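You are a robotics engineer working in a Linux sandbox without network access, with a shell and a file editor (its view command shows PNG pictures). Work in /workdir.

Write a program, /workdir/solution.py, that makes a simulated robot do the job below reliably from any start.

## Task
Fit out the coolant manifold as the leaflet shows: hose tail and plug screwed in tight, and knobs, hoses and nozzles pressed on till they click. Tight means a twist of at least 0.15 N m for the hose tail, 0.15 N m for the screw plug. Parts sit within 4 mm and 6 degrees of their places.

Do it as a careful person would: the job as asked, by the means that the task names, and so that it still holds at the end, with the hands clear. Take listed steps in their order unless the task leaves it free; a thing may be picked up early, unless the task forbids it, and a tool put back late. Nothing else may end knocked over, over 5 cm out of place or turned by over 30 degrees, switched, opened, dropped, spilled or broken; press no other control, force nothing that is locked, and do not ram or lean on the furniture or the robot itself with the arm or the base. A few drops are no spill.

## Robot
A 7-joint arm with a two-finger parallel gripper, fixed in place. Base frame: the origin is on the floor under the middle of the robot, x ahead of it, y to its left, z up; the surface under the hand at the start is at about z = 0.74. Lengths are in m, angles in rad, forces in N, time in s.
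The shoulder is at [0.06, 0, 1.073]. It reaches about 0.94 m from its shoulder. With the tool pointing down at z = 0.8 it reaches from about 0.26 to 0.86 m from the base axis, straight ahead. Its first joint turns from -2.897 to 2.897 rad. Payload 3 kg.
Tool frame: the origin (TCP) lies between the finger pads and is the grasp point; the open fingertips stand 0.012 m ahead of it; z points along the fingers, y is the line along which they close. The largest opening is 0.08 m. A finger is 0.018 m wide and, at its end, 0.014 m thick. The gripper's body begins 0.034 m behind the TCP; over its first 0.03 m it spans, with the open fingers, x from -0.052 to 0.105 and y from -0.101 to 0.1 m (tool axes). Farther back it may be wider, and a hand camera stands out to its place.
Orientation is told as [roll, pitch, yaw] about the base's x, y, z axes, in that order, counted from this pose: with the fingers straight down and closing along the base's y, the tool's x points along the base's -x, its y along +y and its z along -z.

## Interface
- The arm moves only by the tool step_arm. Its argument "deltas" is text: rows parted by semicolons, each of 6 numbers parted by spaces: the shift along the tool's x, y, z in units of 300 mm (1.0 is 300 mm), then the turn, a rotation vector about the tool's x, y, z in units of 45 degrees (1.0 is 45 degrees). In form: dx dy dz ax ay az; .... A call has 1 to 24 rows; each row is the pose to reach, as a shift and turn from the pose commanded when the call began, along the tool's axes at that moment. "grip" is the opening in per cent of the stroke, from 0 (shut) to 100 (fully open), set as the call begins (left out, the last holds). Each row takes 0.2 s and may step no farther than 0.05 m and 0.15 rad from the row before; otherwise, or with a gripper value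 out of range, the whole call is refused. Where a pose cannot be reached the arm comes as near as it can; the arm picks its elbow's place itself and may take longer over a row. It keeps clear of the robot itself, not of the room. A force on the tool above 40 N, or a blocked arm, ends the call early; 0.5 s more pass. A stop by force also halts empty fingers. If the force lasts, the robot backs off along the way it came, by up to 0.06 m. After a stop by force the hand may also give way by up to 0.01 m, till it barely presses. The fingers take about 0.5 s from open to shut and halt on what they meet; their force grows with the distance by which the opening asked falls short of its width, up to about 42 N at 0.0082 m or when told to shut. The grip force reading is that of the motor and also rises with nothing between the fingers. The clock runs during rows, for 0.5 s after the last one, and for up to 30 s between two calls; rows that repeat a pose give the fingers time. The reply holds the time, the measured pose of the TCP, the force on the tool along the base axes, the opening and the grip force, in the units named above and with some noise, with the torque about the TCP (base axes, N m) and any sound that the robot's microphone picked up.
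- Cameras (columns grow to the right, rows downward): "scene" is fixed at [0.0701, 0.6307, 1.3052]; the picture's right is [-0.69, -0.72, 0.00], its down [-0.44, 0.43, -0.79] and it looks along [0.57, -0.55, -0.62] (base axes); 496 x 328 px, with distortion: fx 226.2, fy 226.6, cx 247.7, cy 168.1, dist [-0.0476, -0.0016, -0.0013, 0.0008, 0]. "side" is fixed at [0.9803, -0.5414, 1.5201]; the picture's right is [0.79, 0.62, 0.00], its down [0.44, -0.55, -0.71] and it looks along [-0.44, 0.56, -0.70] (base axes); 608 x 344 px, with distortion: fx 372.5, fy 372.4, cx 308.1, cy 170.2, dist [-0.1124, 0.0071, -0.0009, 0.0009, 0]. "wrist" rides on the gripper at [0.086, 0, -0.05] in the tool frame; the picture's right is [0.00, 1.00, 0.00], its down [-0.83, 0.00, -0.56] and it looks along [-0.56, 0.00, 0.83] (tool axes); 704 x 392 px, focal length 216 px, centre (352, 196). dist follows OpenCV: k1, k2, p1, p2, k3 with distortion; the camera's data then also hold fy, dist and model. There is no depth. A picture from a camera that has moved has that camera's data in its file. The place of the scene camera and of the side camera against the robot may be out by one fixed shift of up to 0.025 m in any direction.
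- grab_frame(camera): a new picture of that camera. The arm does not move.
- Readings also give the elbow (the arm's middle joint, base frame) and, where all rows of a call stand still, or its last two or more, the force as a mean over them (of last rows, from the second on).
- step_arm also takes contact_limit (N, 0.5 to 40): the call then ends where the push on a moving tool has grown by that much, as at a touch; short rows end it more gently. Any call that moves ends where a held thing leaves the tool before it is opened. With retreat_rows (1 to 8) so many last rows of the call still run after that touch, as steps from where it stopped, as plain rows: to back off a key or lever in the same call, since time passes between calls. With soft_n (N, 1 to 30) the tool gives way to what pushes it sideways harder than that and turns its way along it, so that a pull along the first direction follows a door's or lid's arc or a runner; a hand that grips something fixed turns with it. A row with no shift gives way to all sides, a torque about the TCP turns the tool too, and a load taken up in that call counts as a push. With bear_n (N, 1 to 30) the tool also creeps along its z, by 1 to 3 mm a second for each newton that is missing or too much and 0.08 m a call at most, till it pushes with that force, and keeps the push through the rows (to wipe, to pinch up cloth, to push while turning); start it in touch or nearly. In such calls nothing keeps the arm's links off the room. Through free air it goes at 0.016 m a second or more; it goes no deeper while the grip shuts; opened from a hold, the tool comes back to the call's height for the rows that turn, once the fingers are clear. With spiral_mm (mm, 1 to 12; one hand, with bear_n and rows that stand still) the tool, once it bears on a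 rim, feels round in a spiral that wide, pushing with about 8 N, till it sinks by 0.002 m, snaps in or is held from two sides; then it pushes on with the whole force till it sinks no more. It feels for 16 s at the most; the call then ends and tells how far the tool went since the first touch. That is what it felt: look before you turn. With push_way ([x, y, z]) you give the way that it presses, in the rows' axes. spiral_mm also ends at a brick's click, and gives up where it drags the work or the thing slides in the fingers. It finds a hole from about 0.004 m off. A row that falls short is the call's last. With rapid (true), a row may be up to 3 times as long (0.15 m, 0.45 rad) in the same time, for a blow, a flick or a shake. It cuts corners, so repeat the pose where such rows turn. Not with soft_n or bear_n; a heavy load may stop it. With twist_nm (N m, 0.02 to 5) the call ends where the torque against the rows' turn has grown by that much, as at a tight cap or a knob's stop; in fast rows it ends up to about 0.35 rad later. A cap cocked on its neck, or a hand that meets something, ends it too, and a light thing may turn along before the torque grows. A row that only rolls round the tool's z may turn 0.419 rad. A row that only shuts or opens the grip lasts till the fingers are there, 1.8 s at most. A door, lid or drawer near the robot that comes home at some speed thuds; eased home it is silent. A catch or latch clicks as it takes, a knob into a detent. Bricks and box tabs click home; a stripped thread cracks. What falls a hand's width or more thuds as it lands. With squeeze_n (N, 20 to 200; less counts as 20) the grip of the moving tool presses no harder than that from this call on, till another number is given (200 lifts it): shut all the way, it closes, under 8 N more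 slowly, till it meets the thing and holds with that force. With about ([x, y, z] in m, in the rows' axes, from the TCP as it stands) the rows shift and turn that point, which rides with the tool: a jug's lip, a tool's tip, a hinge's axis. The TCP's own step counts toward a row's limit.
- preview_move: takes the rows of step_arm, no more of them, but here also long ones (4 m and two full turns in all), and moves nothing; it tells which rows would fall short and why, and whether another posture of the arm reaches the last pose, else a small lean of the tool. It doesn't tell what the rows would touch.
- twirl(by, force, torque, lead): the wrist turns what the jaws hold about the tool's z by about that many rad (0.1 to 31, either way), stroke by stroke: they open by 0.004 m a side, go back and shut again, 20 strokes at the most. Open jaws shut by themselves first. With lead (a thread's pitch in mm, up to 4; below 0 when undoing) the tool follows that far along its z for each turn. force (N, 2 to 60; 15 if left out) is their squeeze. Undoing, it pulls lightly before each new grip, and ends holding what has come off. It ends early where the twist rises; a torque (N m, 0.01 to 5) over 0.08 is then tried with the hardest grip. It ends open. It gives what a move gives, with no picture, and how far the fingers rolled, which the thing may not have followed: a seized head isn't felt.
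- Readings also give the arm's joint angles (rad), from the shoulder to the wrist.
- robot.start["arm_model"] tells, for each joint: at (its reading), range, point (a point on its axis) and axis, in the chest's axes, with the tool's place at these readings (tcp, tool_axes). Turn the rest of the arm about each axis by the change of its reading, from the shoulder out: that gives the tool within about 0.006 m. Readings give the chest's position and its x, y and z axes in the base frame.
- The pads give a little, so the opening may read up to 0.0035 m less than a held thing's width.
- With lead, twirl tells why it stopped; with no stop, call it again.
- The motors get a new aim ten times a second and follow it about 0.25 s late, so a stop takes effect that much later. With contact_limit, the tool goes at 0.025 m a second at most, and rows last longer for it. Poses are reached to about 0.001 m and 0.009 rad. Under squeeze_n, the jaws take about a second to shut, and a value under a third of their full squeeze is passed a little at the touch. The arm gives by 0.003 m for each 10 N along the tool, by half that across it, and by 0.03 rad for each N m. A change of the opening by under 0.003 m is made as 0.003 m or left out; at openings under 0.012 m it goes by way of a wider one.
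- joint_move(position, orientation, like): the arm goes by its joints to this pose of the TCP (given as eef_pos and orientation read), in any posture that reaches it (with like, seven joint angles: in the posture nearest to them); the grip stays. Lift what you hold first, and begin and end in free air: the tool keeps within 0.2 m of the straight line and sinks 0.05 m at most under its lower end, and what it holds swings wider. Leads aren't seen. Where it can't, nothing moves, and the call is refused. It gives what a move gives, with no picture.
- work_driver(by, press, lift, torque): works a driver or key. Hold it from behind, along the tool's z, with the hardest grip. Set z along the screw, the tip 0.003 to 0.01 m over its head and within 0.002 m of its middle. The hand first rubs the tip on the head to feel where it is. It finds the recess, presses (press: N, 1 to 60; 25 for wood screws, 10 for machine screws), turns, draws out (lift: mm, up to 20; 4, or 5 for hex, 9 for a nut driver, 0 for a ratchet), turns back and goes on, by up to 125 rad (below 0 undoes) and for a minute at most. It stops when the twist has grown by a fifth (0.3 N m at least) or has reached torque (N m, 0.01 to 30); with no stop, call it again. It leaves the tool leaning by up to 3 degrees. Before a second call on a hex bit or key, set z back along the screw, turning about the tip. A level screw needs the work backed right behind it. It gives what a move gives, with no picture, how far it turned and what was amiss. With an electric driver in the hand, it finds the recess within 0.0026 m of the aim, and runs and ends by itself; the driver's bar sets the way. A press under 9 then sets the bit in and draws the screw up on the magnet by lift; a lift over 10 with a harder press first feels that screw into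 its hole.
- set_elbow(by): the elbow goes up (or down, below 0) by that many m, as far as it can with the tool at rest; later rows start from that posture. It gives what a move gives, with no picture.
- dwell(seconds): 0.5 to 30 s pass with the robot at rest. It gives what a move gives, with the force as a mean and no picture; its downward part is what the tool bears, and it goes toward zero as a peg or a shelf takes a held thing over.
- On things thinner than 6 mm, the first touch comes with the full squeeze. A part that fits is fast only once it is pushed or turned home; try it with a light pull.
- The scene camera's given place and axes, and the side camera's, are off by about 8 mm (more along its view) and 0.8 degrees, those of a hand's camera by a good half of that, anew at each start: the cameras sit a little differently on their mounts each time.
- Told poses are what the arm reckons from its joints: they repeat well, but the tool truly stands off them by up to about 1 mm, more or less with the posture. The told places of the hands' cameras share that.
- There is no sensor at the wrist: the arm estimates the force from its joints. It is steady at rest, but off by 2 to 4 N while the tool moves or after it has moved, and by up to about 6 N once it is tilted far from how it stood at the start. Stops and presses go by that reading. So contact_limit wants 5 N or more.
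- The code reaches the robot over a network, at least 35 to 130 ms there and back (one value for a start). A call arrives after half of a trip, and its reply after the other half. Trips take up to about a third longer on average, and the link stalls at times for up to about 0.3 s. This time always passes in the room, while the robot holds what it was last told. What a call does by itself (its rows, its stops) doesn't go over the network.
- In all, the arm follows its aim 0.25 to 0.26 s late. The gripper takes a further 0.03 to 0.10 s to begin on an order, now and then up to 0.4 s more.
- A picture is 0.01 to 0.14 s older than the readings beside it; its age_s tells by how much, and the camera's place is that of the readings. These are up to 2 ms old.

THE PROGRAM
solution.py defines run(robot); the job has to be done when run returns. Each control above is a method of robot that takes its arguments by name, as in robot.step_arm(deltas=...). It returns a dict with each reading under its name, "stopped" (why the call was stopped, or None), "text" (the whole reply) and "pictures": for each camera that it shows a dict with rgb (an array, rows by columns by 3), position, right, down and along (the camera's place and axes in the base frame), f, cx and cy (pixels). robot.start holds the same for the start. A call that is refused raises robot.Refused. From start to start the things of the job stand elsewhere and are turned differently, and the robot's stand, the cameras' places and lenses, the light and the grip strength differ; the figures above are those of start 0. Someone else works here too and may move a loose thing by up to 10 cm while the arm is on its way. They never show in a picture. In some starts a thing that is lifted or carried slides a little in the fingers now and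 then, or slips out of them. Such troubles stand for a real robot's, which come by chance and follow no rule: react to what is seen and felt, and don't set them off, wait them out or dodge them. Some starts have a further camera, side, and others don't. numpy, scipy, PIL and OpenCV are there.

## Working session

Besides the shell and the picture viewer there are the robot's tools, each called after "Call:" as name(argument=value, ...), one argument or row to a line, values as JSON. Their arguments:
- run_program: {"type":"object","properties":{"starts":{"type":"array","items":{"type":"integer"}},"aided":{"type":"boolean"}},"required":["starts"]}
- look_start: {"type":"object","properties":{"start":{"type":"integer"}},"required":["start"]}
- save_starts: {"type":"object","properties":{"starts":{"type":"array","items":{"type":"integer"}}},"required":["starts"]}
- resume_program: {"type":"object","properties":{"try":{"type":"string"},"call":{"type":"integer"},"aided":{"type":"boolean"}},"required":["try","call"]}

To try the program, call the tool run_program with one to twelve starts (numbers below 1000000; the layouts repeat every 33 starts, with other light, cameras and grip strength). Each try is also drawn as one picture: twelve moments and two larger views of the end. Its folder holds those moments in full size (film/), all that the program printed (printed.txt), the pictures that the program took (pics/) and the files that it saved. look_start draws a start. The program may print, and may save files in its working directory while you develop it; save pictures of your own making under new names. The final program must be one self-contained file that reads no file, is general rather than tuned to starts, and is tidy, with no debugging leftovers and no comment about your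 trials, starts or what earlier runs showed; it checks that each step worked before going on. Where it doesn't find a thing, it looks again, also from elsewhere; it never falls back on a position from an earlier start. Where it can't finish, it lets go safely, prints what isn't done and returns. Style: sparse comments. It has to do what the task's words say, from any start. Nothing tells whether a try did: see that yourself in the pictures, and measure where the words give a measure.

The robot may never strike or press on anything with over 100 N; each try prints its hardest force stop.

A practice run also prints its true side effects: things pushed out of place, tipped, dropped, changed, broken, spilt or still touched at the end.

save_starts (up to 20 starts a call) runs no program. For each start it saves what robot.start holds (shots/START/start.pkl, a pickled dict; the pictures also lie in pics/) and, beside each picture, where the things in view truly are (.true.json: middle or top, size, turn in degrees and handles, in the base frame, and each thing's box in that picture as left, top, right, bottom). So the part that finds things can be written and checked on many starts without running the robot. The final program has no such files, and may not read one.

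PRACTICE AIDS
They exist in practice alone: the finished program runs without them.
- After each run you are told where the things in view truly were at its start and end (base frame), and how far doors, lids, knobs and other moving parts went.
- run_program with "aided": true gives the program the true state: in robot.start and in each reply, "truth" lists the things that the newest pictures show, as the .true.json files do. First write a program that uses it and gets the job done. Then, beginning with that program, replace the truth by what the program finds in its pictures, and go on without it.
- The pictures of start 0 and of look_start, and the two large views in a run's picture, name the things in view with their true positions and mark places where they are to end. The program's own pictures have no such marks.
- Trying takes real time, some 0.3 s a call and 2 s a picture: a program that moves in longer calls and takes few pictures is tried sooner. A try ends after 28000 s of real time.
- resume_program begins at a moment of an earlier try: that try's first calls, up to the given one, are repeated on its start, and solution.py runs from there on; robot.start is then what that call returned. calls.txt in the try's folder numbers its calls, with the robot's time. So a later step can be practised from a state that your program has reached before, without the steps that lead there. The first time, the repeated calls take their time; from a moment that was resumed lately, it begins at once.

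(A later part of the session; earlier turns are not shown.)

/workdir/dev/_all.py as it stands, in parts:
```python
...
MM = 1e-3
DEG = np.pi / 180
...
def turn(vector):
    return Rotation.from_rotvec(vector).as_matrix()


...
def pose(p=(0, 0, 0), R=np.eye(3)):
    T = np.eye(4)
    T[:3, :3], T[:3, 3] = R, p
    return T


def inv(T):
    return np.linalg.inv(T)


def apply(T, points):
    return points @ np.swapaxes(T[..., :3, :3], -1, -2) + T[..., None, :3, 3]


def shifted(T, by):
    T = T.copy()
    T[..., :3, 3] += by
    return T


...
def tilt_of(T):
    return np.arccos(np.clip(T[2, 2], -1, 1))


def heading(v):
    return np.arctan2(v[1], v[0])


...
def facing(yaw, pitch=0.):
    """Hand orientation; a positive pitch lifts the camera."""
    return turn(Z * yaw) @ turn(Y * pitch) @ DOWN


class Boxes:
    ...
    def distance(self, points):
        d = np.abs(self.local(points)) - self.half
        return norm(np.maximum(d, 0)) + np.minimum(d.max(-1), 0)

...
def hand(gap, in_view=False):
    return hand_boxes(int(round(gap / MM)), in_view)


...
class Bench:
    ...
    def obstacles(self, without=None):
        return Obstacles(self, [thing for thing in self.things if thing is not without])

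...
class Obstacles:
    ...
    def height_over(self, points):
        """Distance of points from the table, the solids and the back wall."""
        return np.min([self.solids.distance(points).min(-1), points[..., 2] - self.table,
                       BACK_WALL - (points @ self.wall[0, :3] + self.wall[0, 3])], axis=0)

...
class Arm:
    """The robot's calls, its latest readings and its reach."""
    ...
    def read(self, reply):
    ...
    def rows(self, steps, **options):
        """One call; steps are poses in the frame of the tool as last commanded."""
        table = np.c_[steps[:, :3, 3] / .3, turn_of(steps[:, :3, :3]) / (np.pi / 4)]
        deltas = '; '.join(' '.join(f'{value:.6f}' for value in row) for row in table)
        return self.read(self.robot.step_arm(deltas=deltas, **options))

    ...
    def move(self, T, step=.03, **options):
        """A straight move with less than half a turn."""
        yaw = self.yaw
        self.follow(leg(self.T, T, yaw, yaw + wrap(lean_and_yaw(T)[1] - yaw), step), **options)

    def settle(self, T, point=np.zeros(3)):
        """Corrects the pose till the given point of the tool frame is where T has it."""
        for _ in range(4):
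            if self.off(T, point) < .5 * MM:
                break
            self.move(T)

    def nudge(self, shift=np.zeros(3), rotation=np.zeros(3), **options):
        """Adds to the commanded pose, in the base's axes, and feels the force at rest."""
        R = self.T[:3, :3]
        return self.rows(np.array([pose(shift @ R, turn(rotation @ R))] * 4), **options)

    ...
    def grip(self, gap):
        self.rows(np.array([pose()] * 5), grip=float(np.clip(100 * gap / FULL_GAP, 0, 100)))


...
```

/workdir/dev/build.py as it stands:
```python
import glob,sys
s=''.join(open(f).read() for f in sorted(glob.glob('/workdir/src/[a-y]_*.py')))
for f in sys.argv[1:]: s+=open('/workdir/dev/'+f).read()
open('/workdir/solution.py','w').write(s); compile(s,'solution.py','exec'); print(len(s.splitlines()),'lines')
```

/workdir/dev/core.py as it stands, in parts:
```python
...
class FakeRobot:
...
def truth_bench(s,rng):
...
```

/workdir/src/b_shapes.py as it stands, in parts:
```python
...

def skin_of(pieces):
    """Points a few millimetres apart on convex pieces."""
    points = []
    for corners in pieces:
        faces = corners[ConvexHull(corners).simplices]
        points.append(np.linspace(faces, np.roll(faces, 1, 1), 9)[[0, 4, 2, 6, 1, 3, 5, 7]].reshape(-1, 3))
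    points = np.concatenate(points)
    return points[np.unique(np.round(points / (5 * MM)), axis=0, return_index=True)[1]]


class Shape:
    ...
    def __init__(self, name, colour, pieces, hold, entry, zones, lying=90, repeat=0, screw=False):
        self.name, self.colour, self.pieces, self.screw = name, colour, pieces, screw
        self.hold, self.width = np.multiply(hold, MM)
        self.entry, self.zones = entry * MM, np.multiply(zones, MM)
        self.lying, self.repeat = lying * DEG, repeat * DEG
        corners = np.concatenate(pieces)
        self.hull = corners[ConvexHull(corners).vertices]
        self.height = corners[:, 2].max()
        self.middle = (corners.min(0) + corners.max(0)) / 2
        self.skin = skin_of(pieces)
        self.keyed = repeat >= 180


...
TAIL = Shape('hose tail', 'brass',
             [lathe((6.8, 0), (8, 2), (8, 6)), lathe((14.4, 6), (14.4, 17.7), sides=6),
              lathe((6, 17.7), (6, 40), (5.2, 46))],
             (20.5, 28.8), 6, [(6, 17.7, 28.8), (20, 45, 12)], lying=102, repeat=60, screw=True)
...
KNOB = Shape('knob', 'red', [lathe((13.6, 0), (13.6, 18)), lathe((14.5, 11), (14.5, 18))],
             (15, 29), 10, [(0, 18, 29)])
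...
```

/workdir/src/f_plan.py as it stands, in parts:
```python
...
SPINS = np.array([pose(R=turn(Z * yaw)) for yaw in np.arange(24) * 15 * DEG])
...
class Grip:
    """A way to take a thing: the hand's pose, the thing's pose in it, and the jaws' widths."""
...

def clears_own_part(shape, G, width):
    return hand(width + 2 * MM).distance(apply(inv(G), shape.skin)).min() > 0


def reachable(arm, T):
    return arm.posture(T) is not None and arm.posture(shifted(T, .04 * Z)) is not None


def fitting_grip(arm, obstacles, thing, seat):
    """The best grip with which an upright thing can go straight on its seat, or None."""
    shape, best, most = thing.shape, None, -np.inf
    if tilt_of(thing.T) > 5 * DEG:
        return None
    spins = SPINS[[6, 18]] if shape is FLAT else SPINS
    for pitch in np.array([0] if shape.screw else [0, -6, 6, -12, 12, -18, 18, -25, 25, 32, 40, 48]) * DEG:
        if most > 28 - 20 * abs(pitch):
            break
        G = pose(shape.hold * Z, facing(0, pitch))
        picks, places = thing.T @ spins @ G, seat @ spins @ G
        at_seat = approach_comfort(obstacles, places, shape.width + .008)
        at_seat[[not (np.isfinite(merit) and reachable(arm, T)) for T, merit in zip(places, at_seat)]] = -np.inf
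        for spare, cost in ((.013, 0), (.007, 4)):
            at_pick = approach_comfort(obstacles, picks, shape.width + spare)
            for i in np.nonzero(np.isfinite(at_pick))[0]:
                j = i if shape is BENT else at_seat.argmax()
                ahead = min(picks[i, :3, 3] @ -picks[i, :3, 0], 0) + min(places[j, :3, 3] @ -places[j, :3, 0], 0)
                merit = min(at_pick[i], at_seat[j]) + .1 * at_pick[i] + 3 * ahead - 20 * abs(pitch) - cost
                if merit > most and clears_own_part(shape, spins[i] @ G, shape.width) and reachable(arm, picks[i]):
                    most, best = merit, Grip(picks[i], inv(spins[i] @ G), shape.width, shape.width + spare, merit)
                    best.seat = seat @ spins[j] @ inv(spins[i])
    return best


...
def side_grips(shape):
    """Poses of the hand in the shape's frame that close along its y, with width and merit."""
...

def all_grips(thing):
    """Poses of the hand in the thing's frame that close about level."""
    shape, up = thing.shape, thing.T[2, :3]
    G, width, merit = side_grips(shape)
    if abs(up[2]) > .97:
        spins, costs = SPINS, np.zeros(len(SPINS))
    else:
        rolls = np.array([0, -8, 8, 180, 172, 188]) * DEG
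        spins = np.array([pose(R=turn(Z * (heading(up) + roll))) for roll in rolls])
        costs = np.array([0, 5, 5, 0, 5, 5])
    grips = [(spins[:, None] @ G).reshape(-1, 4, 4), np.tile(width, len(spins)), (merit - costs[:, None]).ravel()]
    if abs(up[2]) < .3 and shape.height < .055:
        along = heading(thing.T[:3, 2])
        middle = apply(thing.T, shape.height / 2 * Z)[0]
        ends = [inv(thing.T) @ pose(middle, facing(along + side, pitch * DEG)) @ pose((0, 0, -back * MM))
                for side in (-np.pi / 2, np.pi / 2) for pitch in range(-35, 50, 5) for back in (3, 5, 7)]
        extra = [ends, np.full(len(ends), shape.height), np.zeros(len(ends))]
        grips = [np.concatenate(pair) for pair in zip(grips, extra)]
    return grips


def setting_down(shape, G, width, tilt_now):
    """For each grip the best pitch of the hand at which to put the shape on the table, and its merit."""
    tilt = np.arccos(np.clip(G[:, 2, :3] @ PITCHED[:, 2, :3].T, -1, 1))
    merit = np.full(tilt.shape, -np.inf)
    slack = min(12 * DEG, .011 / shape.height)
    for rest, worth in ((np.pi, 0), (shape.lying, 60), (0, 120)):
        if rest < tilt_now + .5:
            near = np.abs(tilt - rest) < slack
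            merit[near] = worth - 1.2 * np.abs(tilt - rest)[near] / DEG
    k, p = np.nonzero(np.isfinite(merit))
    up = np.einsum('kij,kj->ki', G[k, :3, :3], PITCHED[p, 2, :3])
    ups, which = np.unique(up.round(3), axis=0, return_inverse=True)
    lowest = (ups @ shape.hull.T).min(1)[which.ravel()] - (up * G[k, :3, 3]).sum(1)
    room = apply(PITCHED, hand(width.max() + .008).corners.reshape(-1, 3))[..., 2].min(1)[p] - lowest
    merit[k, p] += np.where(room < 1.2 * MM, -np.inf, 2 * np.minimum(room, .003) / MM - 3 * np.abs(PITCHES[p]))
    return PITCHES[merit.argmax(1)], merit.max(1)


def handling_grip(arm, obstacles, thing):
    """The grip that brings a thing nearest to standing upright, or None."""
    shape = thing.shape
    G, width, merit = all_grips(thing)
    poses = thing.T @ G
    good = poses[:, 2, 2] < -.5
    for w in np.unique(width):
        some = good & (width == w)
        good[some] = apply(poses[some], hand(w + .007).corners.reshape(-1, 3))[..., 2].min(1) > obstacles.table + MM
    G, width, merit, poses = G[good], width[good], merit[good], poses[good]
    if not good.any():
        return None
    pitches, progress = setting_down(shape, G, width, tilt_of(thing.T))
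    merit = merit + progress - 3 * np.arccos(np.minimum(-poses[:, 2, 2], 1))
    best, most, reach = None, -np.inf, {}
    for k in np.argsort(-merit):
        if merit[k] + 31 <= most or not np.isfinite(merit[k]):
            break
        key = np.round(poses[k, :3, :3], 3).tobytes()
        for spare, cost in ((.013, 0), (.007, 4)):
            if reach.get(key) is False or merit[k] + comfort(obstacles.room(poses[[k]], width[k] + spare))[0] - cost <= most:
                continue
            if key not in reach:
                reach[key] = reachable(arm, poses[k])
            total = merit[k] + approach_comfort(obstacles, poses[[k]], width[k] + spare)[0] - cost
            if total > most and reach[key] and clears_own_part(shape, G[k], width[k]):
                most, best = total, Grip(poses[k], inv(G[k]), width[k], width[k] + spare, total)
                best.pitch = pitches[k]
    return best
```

```bash
cd /workdir; cut -c1-220 runs/007_start0/printed.txt | head -70; grep -n twirl runs/007_start0/solution.py; cut -c1-260 runs/010_start1/printed.txt
```

```text
probe -0.065 0 0.0631 False [0.19, 0.0, 0.14]
STOP stopped in row 11: the force on the tool changed by as much as was asked; the commanded pose now lies on the row's line, as far along as the tool got
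probe -0.055 0 0.044 True [0.09, -0.17, 0.15]
STOP stopped in row 11: the force on the tool changed by as much as was asked; the commanded pose now lies on the row's line, as far along as the tool got
probe -0.045 0 0.044 True [-0.01, -0.18, 0.11]
STOP stopped in row 11: the force on the tool changed by as much as was asked; the commanded pose now lies on the row's line, as far along as the tool got
probe -0.035 0 0.0441 True [0.12, -0.23, 0.02]
STOP stopped in row 7: the force on the tool changed by as much as was asked; the commanded pose now lies on the row's line, as far along as the tool got
probe -0.025 0 0.0365 True [0.01, -0.13, 0.07]
probe -0.045 0.03 0.0644 False [0.18, -0.22, 0.16]
STOP stopped in row 19: the force on the tool changed by as much as was asked; the commanded pose now lies on the row's line, as far along as the tool got
probe -0.045 -0.03 0.0598 True [0.06, -0.14, 0.06]
STOP stopped in row 9: the force on the tool changed by as much as was asked; the commanded pose now lies on the row's line, as far along as the tool got
probe -0.04 0.06 0.0396 True [0.09, -0.1, 0.11]
probe -0.04 -0.06 0.0568 False [0.18, -0.12, 0.12]
STOP stopped in row 15: the force on the tool changed by as much as was asked; the commanded pose now lies on the row's line, as far along as the tool got
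probe -0.03 -0.09 0.0531 True [0.19, -0.22, 0.15]
probe 0.03 0 0.0567 False [0.05, 0.03, 0.15]
probe 0.04 0 0.0566 False [0.11, -0.1, 0.11]
probe 0.05 0 0.0569 False [0.08, -0.07, 0.06]
probe 0.065 0 0.0639 False [0.13, -0.2, 0.09]
STOP stopped in row 16: the force on the tool changed by as much as was asked; the commanded pose now lies on the row's line, as far along as the tool got
probe 0.08 0 0.0538 True [0.01, 0.0, 0.19]
STOP stopped in row 14: the force on the tool changed by as much as was asked; the commanded pose now lies on the row's line, as far along as the tool got
probe 0.095 0 0.0483 True [0.05, -0.14, 0.05]
SHORT [0.77364 0.05549 0.88   ] [0.7721 0.0546 0.8789] time_s: 328.0
eef_pos: [0.7721, 0.0546, 0.8789]
orientation: [0.0, -0.002, 0.002]
ft_force: [-1.2, -1.7, 0.5]
ft_torque: [0.17, -0.05, 0.08]
finger_gap: 0.08
grip_force: 0.2
joint angles: [0.052, 0.724, 0.031, 1.503, -0.026, 0.913, 0.089]
elbow: [0.331, 0.0171, 1.255]
joints allow a turn about the t
STOP stopped in row 19: the force on the tool changed by as much as was asked; the commanded pose now lies on the row's line, as far along as the tool got
probe 0.11 0 0.061 True [0.06, 0.11, 0.11]
probe 0.08 0.025 0.0638 False [0.04, -0.09, 0.15]
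probe 0.08 0.04 0.0644 False [-0.12, -0.2, 0.11]
probe 0.08 -0.025 0.0639 False [0.11, -0.05, 0.11]
probe 0.08 -0.04 0.0644 False [0.1, -0.06, 0.1]
probe 0.045 0.04 0.0572 False [0.1, -0.07, 0.13]
probe 0.045 -0.04 0.0569 False [-0.04, -0.19, 0.08]
grip 387.2 [0.6581, -0.1116, 0.7861] [-0.002, -0.003, 0.002] F [-0.9, -2.2, 0.1] T [0.2, -0.07, -0.02] gap 0.0245 41.6 {'mean force': [-1.04, -1.8, 0.26], 'stops so far': '1, the hardest at 40 N'} ['mean force: [-1.04, -
{'cmd': [0.0, 0.0, 0.004, 0.0, 0.0, 0.0], 'p': [0.6581, -0.1116, 0.7861], 'o': [0.0, -0.003, 0.002], 'F': [-4.85, -1.04, 8.65], 'T': [0.22, -0.04, -0.02], 'q': [-0.162, 0.628, -0.021, 1.976, 0.024, 0.534, -0.202]} None
{'cmd': [0.0, 0.0, 0.0, 0.0, 0.0, 0.0], 'p': [0.6581, -0.1116, 0.7861], 'o': [0.0, -0.003, 0.002], 'F': [-1.11, -1.4, 0.43], 'T': [0.18, -0.1, -0.02], 'q': [-0.162, 0.627, -0.021, 1.977, 0.024, 0.534, -0.202]} None
{'cmd': [0.0015, 0.0, 0.0, 0.0, 0.0, 0.0], 'p': [0.6581, -0.1116, 0.7861], 'o': [0.0, -0.005, 0.002], 'F': [3.09, -1.54, 0.18], 'T': [0.22, -0.08, -0.04], 'q': [-0.162, 0.627, -0.021, 1.979, 0.026, 0.532, -0.202]} None
{'cmd': [-0.0015, 0.0, 0.0, 0.0, 0.0, 0.0], 'p': [0.6581, -0.1116, 0.7861], 'o': [0.0, -0.002, 0.0], 'F': [-5.1, -1.25, 1.54], 'T': [0.2, -0.12, -0.06], 'q': [-0.162, 0.628, -0.023, 1.976, 0.024, 0.538, -0.201]} None
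{'cmd': [0.0, 0.0, 0.0, 0.0, 0.0, 0.0], 'p': [0.6581, -0.1116, 0.7861], 'o': [0.0, -0.003, 0.0], 'F': [-1.25, -1.52, 0.21], 'T': [0.21, -0.08, -0.06], 'q': [-0.162, 0.627, -0.023, 1.977, 0.024, 0.536, -0.202]} None
{'cmd': [0.0, 0.002, 0.0, 0.0, 0.0, 0.0], 'p': [0.6581, -0.1116, 0.7861], 'o': [-0.002, -0.003, 0.0], 'F': [-0.37, -6.76, 0.18], 'T': [0.35, -0.04, -0.02], 'q': [-0.161, 0.627, -0.023, 1.977, 0.024, 0.534, -0.199]} None
{'cmd': [0.0, -0.002, 0.0, 0.0, 0.0, 0.0], 'p': [0.6581, -0.1116, 0.7861], 'o': [0.0, -0.003, 0.0], 'F': [-1.5, 1.61, 0.43], 'T': [0.2, -0.09, -0.09], 'q': [-0.162, 0.627, -0.021, 1.976, 0.026, 0.536, -0.202]} None
{'cmd': [0.0, 0.0, 0.0, 0.0, 0.0, 0.0], 'p': [0.6581, -0.1116, 0.7861], 'o': [0.0, -0.003, 0.0], 'F': [-1.1, -0.9, 0.19], 'T': [0.16, -0.06, -0.06], 'q': [-0.162, 0.627, -0.021, 1.977, 0.024, 0.536, -0.202]} None
{'cmd': [0.0, 0.0, 0.007, 0.0, 0.0, 0.0], 'p': [0.6581, -0.1116, 0.7861], 'o': [0.0, -0.005, 0.0], 'F': [-7.77, -0.03, 14.9], 'T': [0.23, 0.01, -0.07], 'q': [-0.162, 0.628, -0.021, 1.976, 0.026, 0.534, -0.202]} None
{'cmd': [0.002, 0.0, 0.007, 0.0, 0.0, 0.0], 'p': [0.6581, -0.1116, 0.7861], 'o': [0.0, -0.003, 0.0], 'F': [-1.94, -1.48, 12.72], 'T': [0.21, -0.13, -0.07], 'q': [-0.162, 0.628, -0.023, 1.976, 0.024, 0.534, -0.201]} None
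{'cmd': [0.0, 0.0, -0.003, 0.0, 0.0, 0.0], 'p': [0.6582, -0.1116, 0.7861], 'o': [0.0, 0.005, -0.002], 'F': [1.87, -1.88, -6.16], 'T': [0.19, -0.18, -0.1], 'q': [-0.161, 0.628, -0.023, 1.972, 0.024, 0.546, -0.199]} None
{'cmd': [0.0, 0.0, 0.0, 0.0, 0.0, 0.0], 'p': [0.6582, -0.1116, 0.7861], 'o': [0.0, 0.005, -0.002], 'F': [-1.29, -1.38, 0.18], 'T': [0.18, -0.12, -0.1], 'q': [-0.161, 0.628, -0.023, 1.97, 0.024, 0.546, -0.199]} None
twirl 0.3 420.8 [0.6583, -0.1114, 0.7861] [0.002, 0.003, -0.337] F [-0.9, -1.6, 0.2] T [0.19, -0.25, 0.16] gap 0.039 0.0 {'mean force': [-1.02, -1.54, 0.15], 'stops so far': '1, the hardest at 40 N', 'fingers rolled': 0.
   truth [([0.658, -0.112, 0.775], 86.0, 0)]
twirl 0.45 431.0 [0.6585, -0.1117, 0.7854] [-0.002, -0.002, -1.834] F [-0.6, -1.2, 0.9] T [0.07, -0.16, 0.12] gap 0.039 0.1 {'mean force': [-0.68, -1.32, 1.4], 'stops so far': '1, the hardest at 40 N', 'fingers rolled': 
   truth [([0.658, -0.112, 0.775], 86.0, 0)]
twirl 0.6 446.7 [0.6584, -0.1116, 0.7857] [-0.002, 0.004, -2.29] F [-1.3, -0.8, -0.4] T [0.07, -0.16, 0.0] gap 0.039 0.1 {'mean force': [-1.27, -0.92, -0.35], 'stops so far': '1, the hardest at 40 N', 'fingers rolled': 1
   truth [([0.658, -0.112, 0.775], 86.0, 0)]
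twirl 0.8 467.5 [0.6584, -0.1122, 0.7854] [0.002, 0.005, -1.689] F [-2.3, -0.8, -0.5] T [0.05, -0.26, 0.12] gap 0.039 0.1 {'mean force': [-2.35, -0.77, -0.47], 'stops so far': '1, the hardest at 40 N', 'fingers rolled': 
   truth [([0.658, -0.112, 0.775], 86.0, 0)]
twirl 1.1 481.8 [0.6584, -0.1116, 0.7856] [0.002, 0.007, -2.145] F [-0.5, -1.5, 1.0] T [0.07, -0.02, 0.08] gap 0.039 0.1 {'mean force': [-0.67, -1.47, 0.95], 'stops so far': '1, the hardest at 40 N', 'fingers rolled': 1.
   truth [([0.658, -0.112, 0.775], 86.0, 0)]
66:        say('twirl %g'%tq, a.take(robot.twirl(by=1.5, force=20, torque=tq, lead=1.25))); tr(a,'screw plug')
[253] locate knob at [0.6457 0.3603 0.7743] tilt 0.0 head 0 | err [0.7 0.3 1.3] tilt 0 yaw -55.0 v [0, 1]
[253] pick [0.6457 0.3603 0.7803] yaw 0 pitch -0 roll 0 w 29.0 open 42.0 foot [-0.  0. 15.] axis [-0.  0.] q3 0.18
[269]   inhand v3 foot [-1.  -0.  17.4] axis [-0. -0.] gap 28.1  err [1.7 0.2 0.9] tilt 0 yaw -56.0
[273]   inhand v4 foot [-0.7 -0.1 17.4] axis [-0. -0.] gap 28.1  err [1.4 1.4 0.8] tilt 0 yaw -11.0
[292]   feel 9 n=14 -0.1,0.3,9.1:1,2,1 -0.0,0.2,8.2:2,1,2 0.1,0.1,7.0:2,1,1 0.2,0.2,6.1:2,1,0 0.4,0.5,5.0:2,-2,0 0.5,0.6,3.1:2,0,-1 0.7,-0.0,2.3:0,2,0 0.7,0.1,1.4:1,1,0 0.7,0.2,1.3:0,-0,4 0.7,0.3,1.3:-0,-1,6 0.6,0.3,1.3:1,1,7 0.5,0.4,1.3:1,-2,11
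[298]    ~ step_arm t 711.8 snap None
[298]   feel 36 n=6 0.5,0.5,1.2:1,0,14 0.5,0.5,1.2:0,-1,16 0.5,0.4,1.2:-0,-2,20 0.5,0.5,1.1:0,-1,23 0.5,0.5,1.1:-0,-2,25 0.2,0.3,0.2:0,-0,27
[309] sits True off [-0.4 -0.3  0.5] knob at [0.4123 0.5604 0.7903] tilt 1.2 head 45 | err [0.3 0.4 1.3] tilt 0 yaw -11.0
knob fitted
[313] locate knob at [0.6822 0.3186 0.7741] tilt 0.0 head 0 | err [1.2 0.6 1.1] tilt 0 yaw -48.0 v [7, 8]
[313] pick [0.6822 0.3186 0.7801] yaw 45 pitch -0 roll -0 w 29.0 open 42.0 foot [-0. -0. 15.] axis [-0. -0.] q3 0.16
[328]   inhand v10 foot [-1.5 -0.1 15.3] axis [-0. -0.] gap 28.2  err [1.5 1.  1.3] tilt 0 yaw -48.0
[330]   inhand v11 foot [-1.4 -0.1 15.3] axis [-0. -0.] gap 28.2  err [1.5 1.  0.5] tilt 0 yaw -18.0
[349]   feel 9 n=13 0.4,-0.2,10.3:1,1,1 0.3,-0.2,9.1:-0,2,2 -0.4,0.5,8.0:1,1,2 -0.2,0.4,6.7:1,1,1 0.2,0.2,5.3:-1,3,0 -0.0,0.2,4.5:-1,2,-0 0.3,0.7,3.1:0,1,-0 0.2,0.7,2.1:1,1,-0 0.2,0.7,1.7:-0,2,1 0.0,0.4,1.6:-0,2,4 0.2,0.7,1.6:-1,0,7 0.1,0.5,1.5:-1,0,10
[352]    ~ step_arm t 793.1 snap None
[352]   feel 36 n=3 0.2,0.5,1.5:-2,-1,12 0.1,0.5,1.4:-2,-0,15 -0.1,0.4,0.4:-2,-2,19
[361] sits True off [-0.3 -0.   0.4] knob at [0.4511 0.5216 0.7902] tilt 1.3 head 30 | err [0.1 0.6 1.2] tilt 0 yaw -18.0
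knob fitted
[365] locate knob at [0.7047 0.2586 0.774 ] tilt 0.0 head -0 | err [0.7 0.6 1. ] tilt 0 yaw -45.0 v [14, 15]
[365] pick [0.7047 0.2586 0.78  ] yaw 105 pitch -0 roll -0 w 29.0 open 42.0 foot [-0. -0. 15.] axis [-0. -0.] q3 0.14
[381]   inhand v17 foot [-0.6 -0.2 15. ] axis [-0. -0.] gap 28.2  err [0.5 1.5 1.3] tilt 0 yaw -45.0
[383]   inhand v18 foot [-0.6 -0.2 15. ] axis [-0. -0.] gap 28.2  err [1.4 1.6 0.9] tilt 1 yaw -75.0
[402]   feel 9 n=13 -0.3,-0.1,10.0:-1,-1,0 -0.2,-0.0,9.0:-1,-0,-0 -0.1,0.2,8.1:-0,-1,0 -0.1,0.4,6.3:-1,-0,-0 0.1,0.6,5.8:-2,2,0 0.2,0.6,3.7:-1,0,0 -0.1,0.5,3.3:1,2,0 0.2,0.1,1.8:-0,1,-0 0.2,0.2,1.4:-1,-0,1 0.4,0.4,1.3:-1,-1,4 0.2,0.1,1.3:-1,0,8 0.4,0.3,1.3:-2,
[406]    ~ step_arm t 876.7 snap None
[406]   feel 36 n=4 0.3,0.8,1.1:-1,-2,13 0.3,0.8,1.0:-3,-2,16 0.4,0.7,1.0:-2,-0,18 0.3,0.6,0.2:-1,-1,20
[417] sits True off [-0.1 -0.2  0.3] knob at [0.4902 0.4827 0.7901] tilt 1.7 head -30 | err [1.2 0.7 1.1] tilt 0 yaw -75.0
knob fitted
[421] locate short hose at [0.3335 0.7364 0.8004] tilt 0.0 head 0 | err [0.5 0.4 0.4] tilt 0 yaw -45.0 v [21, 22]
[421] pick [0.3335 0.7364 0.8124] yaw 135 pitch -12 roll 0 w 23.8 open 36.8 foot [10. -0. 47.] axis [-12.   0.] q3 0.06
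[438]   inhand v24 foot [ 8.6 -0.1 46.2] axis [-12.   0.] gap 22.4  err [0.1 0.3 1.3] tilt 0 yaw -45.0
[442]   inhand v25 foot [ 8.4 -0.  46.4] axis [-12.   0.] gap 22.4  err [0.5 0.8 1.3] tilt 0 yaw -135.0
[458]   feel 9 n=14 0.3,-0.1,11.6:-0,1,-0 0.1,-0.2,10.4:1,2,1 0.3,0.6,9.0:-1,1,1 0.3,0.5,7.8:-0,0,1 -0.2,0.2,6.5:-0,-1,1 -0.1,0.3,5.5:-1,0,1 -0.1,0.1,4.3:1,2,2 -0.0,0.4,2.9:-1,1,2 0.0,0.2,1.8:-1,1,2 -0.0,0.2,1.6:-1,-0,3 -0.0,0.2,1.6:-1,-1,6 -0.1,0.2,1.5:-1,0,9
[465]    ~ step_arm t 974.7 snap None
[465]   feel 36 n=7 0.2,0.3,1.5:-3,-1,11 0.3,0.4,1.4:-2,-1,14 0.3,0.4,1.5:-1,1,16 0.3,0.4,1.4:-1,0,17 0.2,0.2,1.1:-2,-0,22 0.3,0.3,1.1:-1,1,22 0.2,0.2,0.3:0,-3,25
[476] sits True off [-0.2 -0.3  0.6] short hose at [0.4414 0.5896 0.8174] tilt 0.5 head -90 | err [0.4 0.6 1.4] tilt 0 yaw -134.0
short hose fitted
[481] locate medium hose at [0.2414 0.8284 0.8214] tilt 0.0 head 0 | err [0.4 0.4 1.4] tilt 0 yaw -45.0 v [28, 29]
Traceback (most recent call last):
  File "solution.py", line 1555, in run
    try: MAIN(job)
         ~~~~^^^^^
  File "solution.py", line 1558, in MAIN
    def MAIN(job): job.work()
                   ~~~~~~~~^^
  File "solution.py", line 1450, in work
    if self.attempt(shape, self.seat_of(foot, under)):
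       ~~~~~~~~~~~~^^^^^^^^^^^^^^^^^^^^^^^^^^^^^^^^^^
  File "solution.py", line 1411, in attempt
    plan = handling_grip(self.arm, obstacles, thing)
  File "solution.py", line 981, in handling_grip
    pitches, progress = setting_down(shape, G, width, tilt_of(thing.T))
                        ~~~~~~~~~~~~^^^^^^^^^^^^^^^^^^^^^^^^^^^^^^^^^^^
  File "solution.py", line 954, in setting_down
    lowest = (up @ shape.hull.T).min(-1) - np.einsum('kpi,ki->kp', up, G[:, :3, 3])
              ~~~^~~~~~~~~~~~~~
numpy._core._exceptions._ArrayMemoryError: Unable to allocate 5.05 GiB for an array with shape (41472, 73, 224) and data type float64
real 509 s, 481 calls, 30 views
```

```bash
cd /workdir; cat > dev/x_slip.py <<'E'
def run(robot):
    arm = Arm(robot); T = {}
    for t in robot.start['truth']: T.setdefault(t['name'], t)
    for name, up, depth in (('tap knob', .010, .005), ('short hose', .012, .016), ('round nozzle', -.007, .002), ('screw plug', .009, .005)):
        if name not in T: continue
        c = np.array(T[name]['centre']) + up * Z
        yaw = {'short hose': np.pi / 2, 'round nozzle': np.pi}.get(name, 0)
        if name == 'round nozzle': continue
        R = facing(yaw)
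        arm.move(pose((*arm.T[:2, 3], 1.0), arm.T[:3, :3]), grip=55)
        arm.move(pose((*c[:2], 1.0), R)); arm.move(pose(c + .04 * Z, R)); arm.settle(pose(c + .04 * Z, R)); arm.move(pose(c, R), step=.01); arm.settle(pose(c, R))
        r = arm.rows(np.array([pose()] * 6), grip=0); z0 = arm.T[2, 3]; f0 = arm.force; out = []
        for i in range(26):
            load = arm.force - f0
            arm.nudge(np.r_[.3 * MM * load[:2], -1.6 * MM]); out.append('%.1f:%.0f' % ((z0 - arm.T[2, 3]) / MM, arm.force[2] - f0[2]))
            if arm.stopped or z0 - arm.T[2, 3] > depth or arm.force[2] > 37: break
        print(name, 'grip', r['grip_force'], ' '.join(out[5:]), arm.stopped and 'STOP')
        arm.nudge(.4 * MM * (arm.force - f0)); arm.grip(.045)
E
python3 dev/build.py x_slip.py
```

```text
1490 lines
```

Call:
run_program(
  starts=[0,33,66,99,132,165],
  aided=true,
)

```text
start 0: the program ran to its end; ended at 142 s after 88 calls; force stops 2, the hardest at 42 N; side effects: none; picture: runs/013_start0/film.png
truly, at the start (base frame, m): hose tail middle [0.774, -0.011, 0.751], turned -126.0 degrees; screw plug middle [0.559, -0.414, 0.749], turned 88.0 degrees; tap knob middle [0.655, -0.25, 0.773], turned -91.0 degrees; tap knob middle [0.681, -0.331, 0.773], turned -89.0 degrees; tap knob middle [0.631, -0.365, 0.773], turned -90.0 degrees; short hose middle [0.705, 0.235, 0.8], turned -90.0 degrees; medium hose middle [0.705, 0.365, 0.82], turned -90.0 degrees; long hose middle [0.705, 0.3, 0.84], turned -90.0 degrees; round nozzle middle [0.66, 0.242, 0.787], turned -101.0 degrees; flat nozzle middle [0.631, 0.3, 0.789], turned -90.0 degrees; bent nozzle middle [0.631, 0.358, 0.786], turned -90.0 degrees
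truly, at the end (base frame, m): hose tail middle [0.774, -0.011, 0.751], turned -126.0 degrees; screw plug middle [0.556, -0.412, 0.749], turned 87.0 degrees; tap knob middle [0.657, -0.239, 0.773], turned -92.0 degrees; tap knob middle [0.681, -0.331, 0.773], turned -89.0 degrees; tap knob middle [0.631, -0.365, 0.773], turned -90.0 degrees; short hose middle [0.706, 0.235, 0.8], turned -90.0 degrees; medium hose middle [0.705, 0.365, 0.82], turned -90.0 degrees; long hose middle [0.705, 0.3, 0.84], turned -90.0 degrees; round nozzle middle [0.66, 0.242, 0.787], turned -101.0 degrees; flat nozzle middle [0.631, 0.3, 0.789], turned -90.0 degrees; bent nozzle middle [0.631, 0.358, 0.786], turned -90.0 degrees
tap knob grip 42.4 0.2:19 0.2:20 0.2:24 0.3:25 0.3:29 0.3:31 0.4:34 0.7:36 0.4:38 STOP
short hose grip 41.6 0.2:16 0.2:19 0.2:22 -0.1:24 0.0:26 0.0:27 0.1:32 0.1:33 0.2:35 0.3:37 0.8:4 STOP
screw plug grip 42.2 0.1:17 0.1:19 0.1:22 0.1:26 0.1:28 2.1:28 2.5:28 4.9:29 4.9:31 4.9:35 4.9:37 None

start 33: the program ran to its end; ended at 142 s after 89 calls; force stops 1, the hardest at 41 N; side effects: none; picture: runs/013_start33/film.png
truly, at the start (base frame, m): hose tail middle [0.774, -0.011, 0.751], turned -126.0 degrees; screw plug middle [0.559, -0.414, 0.749], turned 88.0 degrees; tap knob middle [0.655, -0.25, 0.773], turned -91.0 degrees; tap knob middle [0.681, -0.331, 0.773], turned -89.0 degrees; tap knob middle [0.631, -0.365, 0.773], turned -90.0 degrees; short hose middle [0.705, 0.235, 0.8], turned -90.0 degrees; medium hose middle [0.705, 0.365, 0.82], turned -90.0 degrees; long hose middle [0.705, 0.3, 0.84], turned -90.0 degrees; round nozzle middle [0.66, 0.242, 0.787], turned -101.0 degrees; flat nozzle middle [0.631, 0.3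, 0.789], turned -90.0 degrees; bent nozzle middle [0.631, 0.358, 0.786], turned -90.0 degrees
truly, at the end (base frame, m): hose tail middle [0.774, -0.011, 0.751], turned -126.0 degrees; screw plug middle [0.559, -0.397, 0.749], turned 84.0 degrees; tap knob middle [0.651, -0.247, 0.773], turned -91.0 degrees; tap knob middle [0.681, -0.331, 0.773], turned -89.0 degrees; tap knob middle [0.631, -0.365, 0.773], turned -90.0 degrees; short hose middle [0.704, 0.235, 0.8], turned -90.0 degrees; medium hose middle [0.705, 0.365, 0.82], turned -90.0 degrees; long hose middle [0.705, 0.3, 0.84], turned -90.0 degrees; round nozzle middle [0.66, 0.242, 0.787], turned -101.0 degrees; flat nozzle middle [0.631, 0.3, 0.789], turned -90.0 degrees; bent nozzle middle [0.631, 0.358, 0.786], turned -90.0 degrees
tap knob grip 43.0 -0.3:17 -0.3:20 -0.3:25 -0.2:25 -0.1:29 0.0:30 0.0:33 0.1:35 0.1:39 None
short hose grip 42.0 0.1:17 0.1:19 0.2:21 0.2:22 0.3:27 0.3:29 0.4:31 0.5:34 0.5:35 0.7:39 None
screw plug grip 41.4 -0.1:17 -0.1:20 0.0:22 0.0:26 0.0:29 0.0:30 0.0:34 0.0:35 0.2:41 STOP

start 66: the program ran to its end; ended at 124 s after 75 calls; force stops 1, the hardest at 41 N; side effects: none; picture: runs/013_start66/film.png
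truly, at the start (base frame, m): hose tail middle [0.774, -0.011, 0.751], turned -126.0 degrees; screw plug middle [0.559, -0.414, 0.749], turned 88.0 degrees; tap knob middle [0.655, -0.25, 0.773], turned -91.0 degrees; tap knob middle [0.681, -0.331, 0.773], turned -89.0 degrees; tap knob middle [0.631, -0.365, 0.773], turned -90.0 degrees; short hose middle [0.705, 0.235, 0.8], turned -90.0 degrees; medium hose middle [0.705, 0.365, 0.82], turned -90.0 degrees; long hose middle [0.705, 0.3, 0.84], turned -90.0 degrees; round nozzle middle [0.66, 0.242, 0.787], turned -101.0 degrees; flat nozzle middle [0.631, 0.3, 0.789], turned -90.0 degrees; bent nozzle middle [0.631, 0.358, 0.786], turned -90.0 degrees
truly, at the end (base frame, m): hose tail middle [0.774, -0.011, 0.751], turned -126.0 degrees; screw plug middle [0.559, -0.414, 0.749], turned 87.0 degrees; tap knob middle [0.653, -0.248, 0.773], turned -91.0 degrees; tap knob middle [0.681, -0.331, 0.773], turned -89.0 degrees; tap knob middle [0.631, -0.365, 0.773], turned -90.0 degrees; short hose middle [0.704, 0.235, 0.8], turned -90.0 degrees; medium hose middle [0.705, 0.365, 0.82], turned -90.0 degrees; long hose middle [0.705, 0.3, 0.84], turned -90.0 degrees; round nozzle middle [0.659, 0.242, 0.787], turned -101.0 degrees; flat nozzle middle [0.631, 0.3, 0.789], turned -90.0 degrees; bent nozzle middle [0.631, 0.358, 0.786], turned -90.0 degrees
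tap knob grip 43.9 0.0:18 0.0:20 0.1:23 0.1:25 0.2:29 0.2:31 0.3:35 0.3:38 None
short hose grip 43.6 0.1:15 0.2:19 0.2:22 0.2:23 0.2:26 0.4:28 0.4:32 0.4:35 0.5:36 0.6:39 None
screw plug grip 43.5 0.0:19 0.1:21 0.0:24 0.0:26 0.1:30 0.1:34 0.1:35 0.3:39 STOP

start 99: the program ran to its end; ended at 142 s after 89 calls; force stops 1, the hardest at 41 N; side effects: none; picture: runs/013_start99/film.png
truly, at the start (base frame, m): hose tail middle [0.774, -0.011, 0.751], turned -126.0 degrees; screw plug middle [0.559, -0.414, 0.749], turned 88.0 degrees; tap knob middle [0.655, -0.25, 0.773], turned -91.0 degrees; tap knob middle [0.681, -0.331, 0.773], turned -89.0 degrees; tap knob middle [0.631, -0.365, 0.773], turned -90.0 degrees; short hose middle [0.705, 0.235, 0.8], turned -90.0 degrees; medium hose middle [0.705, 0.365, 0.82], turned -90.0 degrees; long hose middle [0.705, 0.3, 0.84], turned -90.0 degrees; round nozzle middle [0.66, 0.242, 0.787], turned -101.0 degrees; flat nozzle middle [0.631, 0.3, 0.789], turned -90.0 degrees; bent nozzle middle [0.631, 0.358, 0.786], turned -90.0 degrees
truly, at the end (base frame, m): hose tail middle [0.774, -0.011, 0.751], turned -126.0 degrees; screw plug middle [0.556, -0.412, 0.749], turned 86.0 degrees; tap knob middle [0.652, -0.249, 0.773], turned -91.0 degrees; tap knob middle [0.681, -0.331, 0.773], turned -89.0 degrees; tap knob middle [0.631, -0.365, 0.773], turned -90.0 degrees; short hose middle [0.705, 0.236, 0.8], turned -90.0 degrees; medium hose middle [0.705, 0.365, 0.82], turned -90.0 degrees; long hose middle [0.705, 0.3, 0.84], turned -90.0 degrees; round nozzle middle [0.66, 0.242, 0.787], turned -101.0 degrees; flat nozzle middle [0.631, 0.3, 0.789], turned -90.0 degrees; bent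 nozzle middle [0.631, 0.358, 0.786], turned -90.0 degrees
tap knob grip 43.1 0.0:17 0.0:21 0.1:22 0.2:25 0.3:28 0.3:30 0.4:32 0.4:36 0.5:39 None
short hose grip 43.3 0.2:15 0.2:19 0.0:22 0.0:24 0.1:28 0.1:28 0.1:32 0.2:32 0.2:36 0.4:5 STOP
screw plug grip 43.1 0.0:16 0.1:21 0.1:21 0.1:25 0.1:28 0.3:31 3.6:30 4.9:28 4.9:30 4.9:34 4.9:36 4.9:39 None

start 132: the program ran to its end; ended at 149 s after 90 calls; force stops 2, the hardest at 42 N; side effects: none; picture: runs/013_start132/film.png
truly, at the start (base frame, m): hose tail middle [0.774, -0.011, 0.751], turned -126.0 degrees; screw plug middle [0.559, -0.414, 0.749], turned 88.0 degrees; tap knob middle [0.655, -0.25, 0.773], turned -91.0 degrees; tap knob middle [0.681, -0.331, 0.773], turned -89.0 degrees; tap knob middle [0.631, -0.365, 0.773], turned -90.0 degrees; short hose middle [0.705, 0.235, 0.8], turned -90.0 degrees; medium hose middle [0.705, 0.365, 0.82], turned -90.0 degrees; long hose middle [0.705, 0.3, 0.84], turned -90.0 degrees; round nozzle middle [0.66, 0.242, 0.787], turned -101.0 degrees; flat nozzle middle [0.631, 0.3, 0.789], turned -90.0 degrees; bent nozzle middle [0.631, 0.358, 0.786], turned -90.0 degrees
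truly, at the end (base frame, m): hose tail middle [0.774, -0.011, 0.751], turned -126.0 degrees; screw plug middle [0.559, -0.414, 0.749], turned 87.0 degrees; tap knob middle [0.656, -0.25, 0.773], turned -92.0 degrees; tap knob middle [0.681, -0.331, 0.773], turned -89.0 degrees; tap knob middle [0.631, -0.365, 0.773], turned -90.0 degrees; short hose middle [0.704, 0.235, 0.8], turned -90.0 degrees; medium hose middle [0.705, 0.365, 0.82], turned -90.0 degrees; long hose middle [0.705, 0.3, 0.84], turned -90.0 degrees; round nozzle middle [0.66, 0.242, 0.787], turned -101.0 degrees; flat nozzle middle [0.631, 0.3, 0.789], turned -90.0 degrees; bent nozzle middle [0.631, 0.358, 0.786], turned -90.0 degrees
tap knob grip 39.3 0.0:17 0.0:19 0.1:23 0.1:24 0.2:27 0.3:28 0.3:31 0.4:34 0.4:36 0.7:39 STOP
short hose grip 38.9 0.1:16 0.0:19 0.0:21 0.1:24 0.1:25 0.2:29 0.2:32 0.3:33 0.4:37 None
screw plug grip 39.0 0.0:18 0.0:20 0.0:24 0.0:26 0.0:28 1.0:31 1.2:31 1.3:36 1.3:37 1.4:4 STOP

start 165: the program ran to its end; ended at 138 s after 84 calls; force stops 2, the hardest at 41 N; side effects: none; picture: runs/013_start165/film.png
truly, at the start (base frame, m): hose tail middle [0.774, -0.011, 0.751], turned -126.0 degrees; screw plug middle [0.559, -0.414, 0.749], turned 88.0 degrees; tap knob middle [0.655, -0.25, 0.773], turned -91.0 degrees; tap knob middle [0.681, -0.331, 0.773], turned -89.0 degrees; tap knob middle [0.631, -0.365, 0.773], turned -90.0 degrees; short hose middle [0.705, 0.235, 0.8], turned -90.0 degrees; medium hose middle [0.705, 0.365, 0.82], turned -90.0 degrees; long hose middle [0.705, 0.3, 0.84], turned -90.0 degrees; round nozzle middle [0.66, 0.242, 0.787], turned -101.0 degrees; flat nozzle middle [0.631, 0.3, 0.789], turned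 -90.0 degrees; bent nozzle middle [0.631, 0.358, 0.786], turned -90.0 degrees
truly, at the end (base frame, m): hose tail middle [0.774, -0.011, 0.751], turned -126.0 degrees; screw plug middle [0.56, -0.415, 0.749], turned 87.0 degrees; tap knob middle [0.652, -0.25, 0.773], turned -91.0 degrees; tap knob middle [0.681, -0.331, 0.773], turned -89.0 degrees; tap knob middle [0.631, -0.365, 0.773], turned -90.0 degrees; short hose middle [0.706, 0.235, 0.8], turned -90.0 degrees; medium hose middle [0.705, 0.365, 0.82], turned -90.0 degrees; long hose middle [0.705, 0.3, 0.84], turned -90.0 degrees; round nozzle middle [0.66, 0.242, 0.787], turned -101.0 degrees; flat nozzle middle [0.631, 0.3, 0.789], turned -90.0 degrees; bent nozzle middle [0.631, 0.358, 0.786], turned -90.0 degrees
tap knob grip 41.8 0.0:17 0.0:20 0.1:23 0.2:25 0.3:28 0.4:29 0.4:33 0.4:34 0.5:38 None
short hose grip 42.1 0.1:15 0.1:19 0.1:22 0.1:22 0.3:27 0.3:27 0.4:31 0.4:33 0.5:35 0.8:38 STOP
screw plug grip 42.0 0.0:16 0.0:20 0.0:22 0.0:25 0.0:28 0.0:30 0.0:33 0.0:35 -0.3:4 STOP
```

```bash
cd /workdir; cp -r src /tmp/src_bak1; python3 - <<'E'
import re
p='/workdir/src/f_plan.py'; s=open(p).read()
s=s.replace('''def clears_own_part(shape, G, width):
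    return hand(width + 2 * MM).distance(apply(inv(G), shape.skin)).min() > 0
''','''def clears_own_part(thing, grip):
    """Whether the open hand comes down, and the fingers close, without meeting the thing elsewhere."""
    above = np.array([shifted(grip.T, lift * MM * Z) for lift in (0, 5, 10, 20)])
    return (hand(grip.width + 2 * MM).distance(apply(inv(grip.T), thing.skin)).min() > 0
            and hand(grip.opening).distance(apply(inv(above), thing.skin)).min() > 0)
''')
s=s.replace('''                if merit > most and clears_own_part(shape, spins[i] @ G, shape.width) and reachable(arm, picks[i]):
                    most, best = merit, Grip(picks[i], inv(spins[i] @ G), shape.width, shape.width + spare, merit)
                    best.seat = seat @ spins[j] @ inv(spins[i])
''','''                grip = Grip(picks[i], inv(spins[i] @ G), shape.width, shape.width + spare, merit)
                if merit > most and clears_own_part(thing, grip) and reachable(arm, picks[i]):
                    most, best = merit, grip
                    best.seat = seat @ spins[j] @ inv(spins[i])
''')
a=s.index('def all_grips'); b=s.index('def setting_down')
s=s[:a]+'''def square_grips(thing):
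    """Poses of the hand in the thing's frame that close across its axis and about level."""
    up = thing.T[2, :3]
    G, width, merit = side_grips(thing.shape)
    if abs(up[2]) > .97:
        spins, costs = SPINS, np.zeros(len(SPINS))
    else:
        rolls = np.array([0, -8, 8, 180, 172, 188]) * DEG
        spins = np.array([pose(R=turn(Z * (heading(up) + roll))) for roll in rolls])
        costs = np.array([0, 5, 5, 0, 5, 5])
    return (spins[:, None] @ G).reshape(-1, 4, 4), np.tile(width, len(spins)), (merit - costs[:, None]).ravel()


def slant_grips(thing):
    """Poses of the hand in the thing's frame that close on its bulk from any side, only to carry it."""
    shape, grips = thing.shape, []
    skin = apply(thing.T, shape.fine_skin)
    bulk = apply(thing.T, shape.bulk)[0]
    for yaw, pitch in product(np.arange(0, 360, 10) * DEG, np.arange(-35, 51, 5) * DEG):
        R = facing(yaw, pitch)
        x, y, z = ((skin - bulk) @ R).T / MM
        for across, back in product((-5, 0, 5), (0, 3, 6, 8, 10)):
            between = np.abs(x - across) < 9
            pads, reached = between & (z + back < 12.5), between & (z + back < 10)
            if reached.any() and np.ptp(y[reached]) > np.ptp(y[between]) - 2.5:
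                low, high = y[pads].min(), y[pads].max()
                skew = abs(x[pads & (y < low + .5)].mean() - x[pads & (y > high - .5)].mean()) / (high - low + 1)
                if skew < .5 and high - low < 60:
                    T = pose(bulk + R @ (across, (low + high) / 2, -back) * MM, R)
                    grips.append((inv(thing.T) @ T, np.ceil(high - low) * MM, -10 * skew - .3 * abs(across) - .6 * back))
    return tuple(map(np.array, zip(*grips))) if grips else (np.zeros((0, 4, 4)), np.zeros(0), np.zeros(0))


'''+s[b:]
s=s.replace('''def handling_grip(arm, obstacles, thing):
    """The grip that brings a thing nearest to standing upright, or None."""
    shape = thing.shape
    G, width, merit = all_grips(thing)
''','''def handling_grip(arm, obstacles, thing, kind):
    """The grip of that kind that brings a thing nearest to standing upright, or None."""
    G, width, merit = kind(thing)
''')
s=s.replace('''    pitches, progress = setting_down(shape, G, width, tilt_of(thing.T))
    merit = merit + progress - 3 * np.arccos(np.minimum(-poses[:, 2, 2], 1))
''','''    pitches, progress = setting_down(thing.shape, G, width, tilt_of(thing.T))
    if kind is slant_grips:
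        pitches, progress = np.arcsin(poses[:, 2, 0]), 0
    merit = merit + progress - 3 * np.arccos(np.minimum(-poses[:, 2, 2], 1))
''')
s=s.replace('''            if total > most and reach[key] and clears_own_part(shape, G[k], width[k]):
                most, best = total, Grip(poses[k], inv(G[k]), width[k], width[k] + spare, total)
                best.pitch = pitches[k]
    return best
''','''            grip = Grip(poses[k], inv(G[k]), width[k], width[k] + spare, total)
            if total > most and reach[key] and clears_own_part(thing, grip):
                most, best = total, grip
                best.pitch = pitches[k]
    return best
''')
open(p,'w').write(s)

p='/workdir/src/b_shapes.py'; s=open(p).read()
s=s.replace('''def skin_of(pieces):
    """Points a few millimetres apart on convex pieces."""''','''def skin_of(pieces, spacing=5):
    """Points about that many millimetres apart on convex pieces."""''')
s=s.replace('np.round(points / (5 * MM))','np.round(points / (spacing * MM))')
s=s.replace('''        self.skin = skin_of(pieces)
''','''        self.skin, self.fine_skin = skin_of(pieces), skin_of(pieces, 1.5)
        self.bulk = Z * (self.zones[0, :2].mean() if self.height < .06 else self.height / 2)
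''')
open(p,'w').write(s)
E
cat > dev/tails.py <<'E'
import sys; sys.path.insert(0,'/workdir/dev')
from core import *
LF=pickle.load(open('/workdir/dev/leaflets.pkl','rb'))
rng=np.random.default_rng(0)
for s in map(int,sys.argv[2:]):
    arm=Arm(FakeRobot(s)); b=truth_bench(s,rng); b.leaflet=b.frame@LF[s]; h=heading(b.frame[:3,0]); out=[]; t0=time.time()
    if sys.argv[1]=='noknobs': b.things=[t for t in b.things if t.shape is not KNOB]
    th=[t for t in b.things if t.shape is TAIL][0]; c=th.middle; ob=b.obstacles(without=th)
    for a in range(0,360,30):
        R=turn(Z*(h+a*DEG))@turn(Y*TAIL.lying)@turn(Z*30*DEG); f=c-R@TAIL.middle; f[2]=.74-(TAIL.hull@R[2]).min(); th.T=pose(f,R)
        if ob.height_over(th.skin+.003*Z).min()<.002: out.append('  x '); continue
        g=handling_grip(arm,ob,th,square_grips)
        if g: out.append('%3.0f%s'%(g.merit,{12:'b',29:'h'}.get(round(g.width/MM),'?'))); continue
        g=handling_grip(arm,ob,th,slant_grips)
        out.append('%3.0fS'%(g.merit) if g else ' -- ')
    print('%2d'%s,sys.argv[1],(apply(inv(b.frame),c)[0,:2]/MM).round(),' '.join(out),'%.0fs'%(time.time()-t0),flush=True)
E
(OMP_NUM_THREADS=1 python3 dev/tails.py all 0 1 2 3 5 7 8 9 10 > /tmp/k1.txt &  OMP_NUM_THREADS=1 python3 dev/tails.py all 11 12 13 14 15 16 17 18 19 > /tmp/k2.txt; wait); cat /tmp/k1.txt /tmp/k2.txt
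```

```text
 0 all [117. -11.] 108h 107h  94h  29S  90b 106b 108h 107h  88h  29S  94h 108h 36s
 1 all [   9. -495.] 108h 108h 108h 108h 108h 146b 146b 147b 108h 108h 108h 108h 1s
 2 all [ 123. -242.] 108h 106b 106b 102b 106h 108h 108h 108h 106h 141b 106b 106b 4s
 3 all [ -75. -428.] 108h 108h 108h 108h 106h 144b 147b 147b 147b 108h 103b  99b 5s
 5 all [ 68. -68.] 106h  97b  89b  82b  86h 108h 108h 100h  87h  83b 133b 106b 38s
 7 all [  10. -441.]  94h 102h   x    x    x  102h  85h 141b   x    x    x   98b 10s
 8 all [  69. -160.] 106b 101b  96h  93h  99b 103b 106h 106h  93b  92h 103h 106h 32s
 9 all [-60. -27.]   x    x   27S  29S  25S   x    x    x  126b  28S  27S   x  40s
10 all [-75. -62.] 108h 108h 104h  94b  96b 147b 147b 147b 141b  94b 100h 106h 16s
11 all [ -70. -114.] 108h 108h 102h  93b  95b 147b 147b 146b 146b  92b  96h 105h 20s
12 all [ 119. -303.] 108h 106b  28S  29S  29S 104h 108h 108h  29S  29S  28S 100b 51s
13 all [  30. -458.] 100b  87h  27S  98h 105h 105h 105h 137b  27S 104h 106h 106h 9s
14 all [ 119. -307.]  77h  --   --   --   --   --   --   --   --   --   --   --  177s
15 all [ 134. -312.]  91h  17S  16S  16S  16S  84h  10S  11S  16S  16S  15S  84h 115s
16 all [  79. -125.] 106h 100h  92b  29S  89h 106b 108h  99h 100b  29S  28S 108h 39s
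17 all [  56. -150.] 106b  97b  90h 106h 108h   x  108h  97h 103b 106b   x    x  15s
18 all [ -82. -429.] 108h 108h 108h 140b 134b 147b 147b 147b 147b 147b 106b 105b 2s
19 all [ -47. -165.] 101h 105b 105b 108h  92h 137b 144b 105h 133b 106b 102b  97b 16s
```

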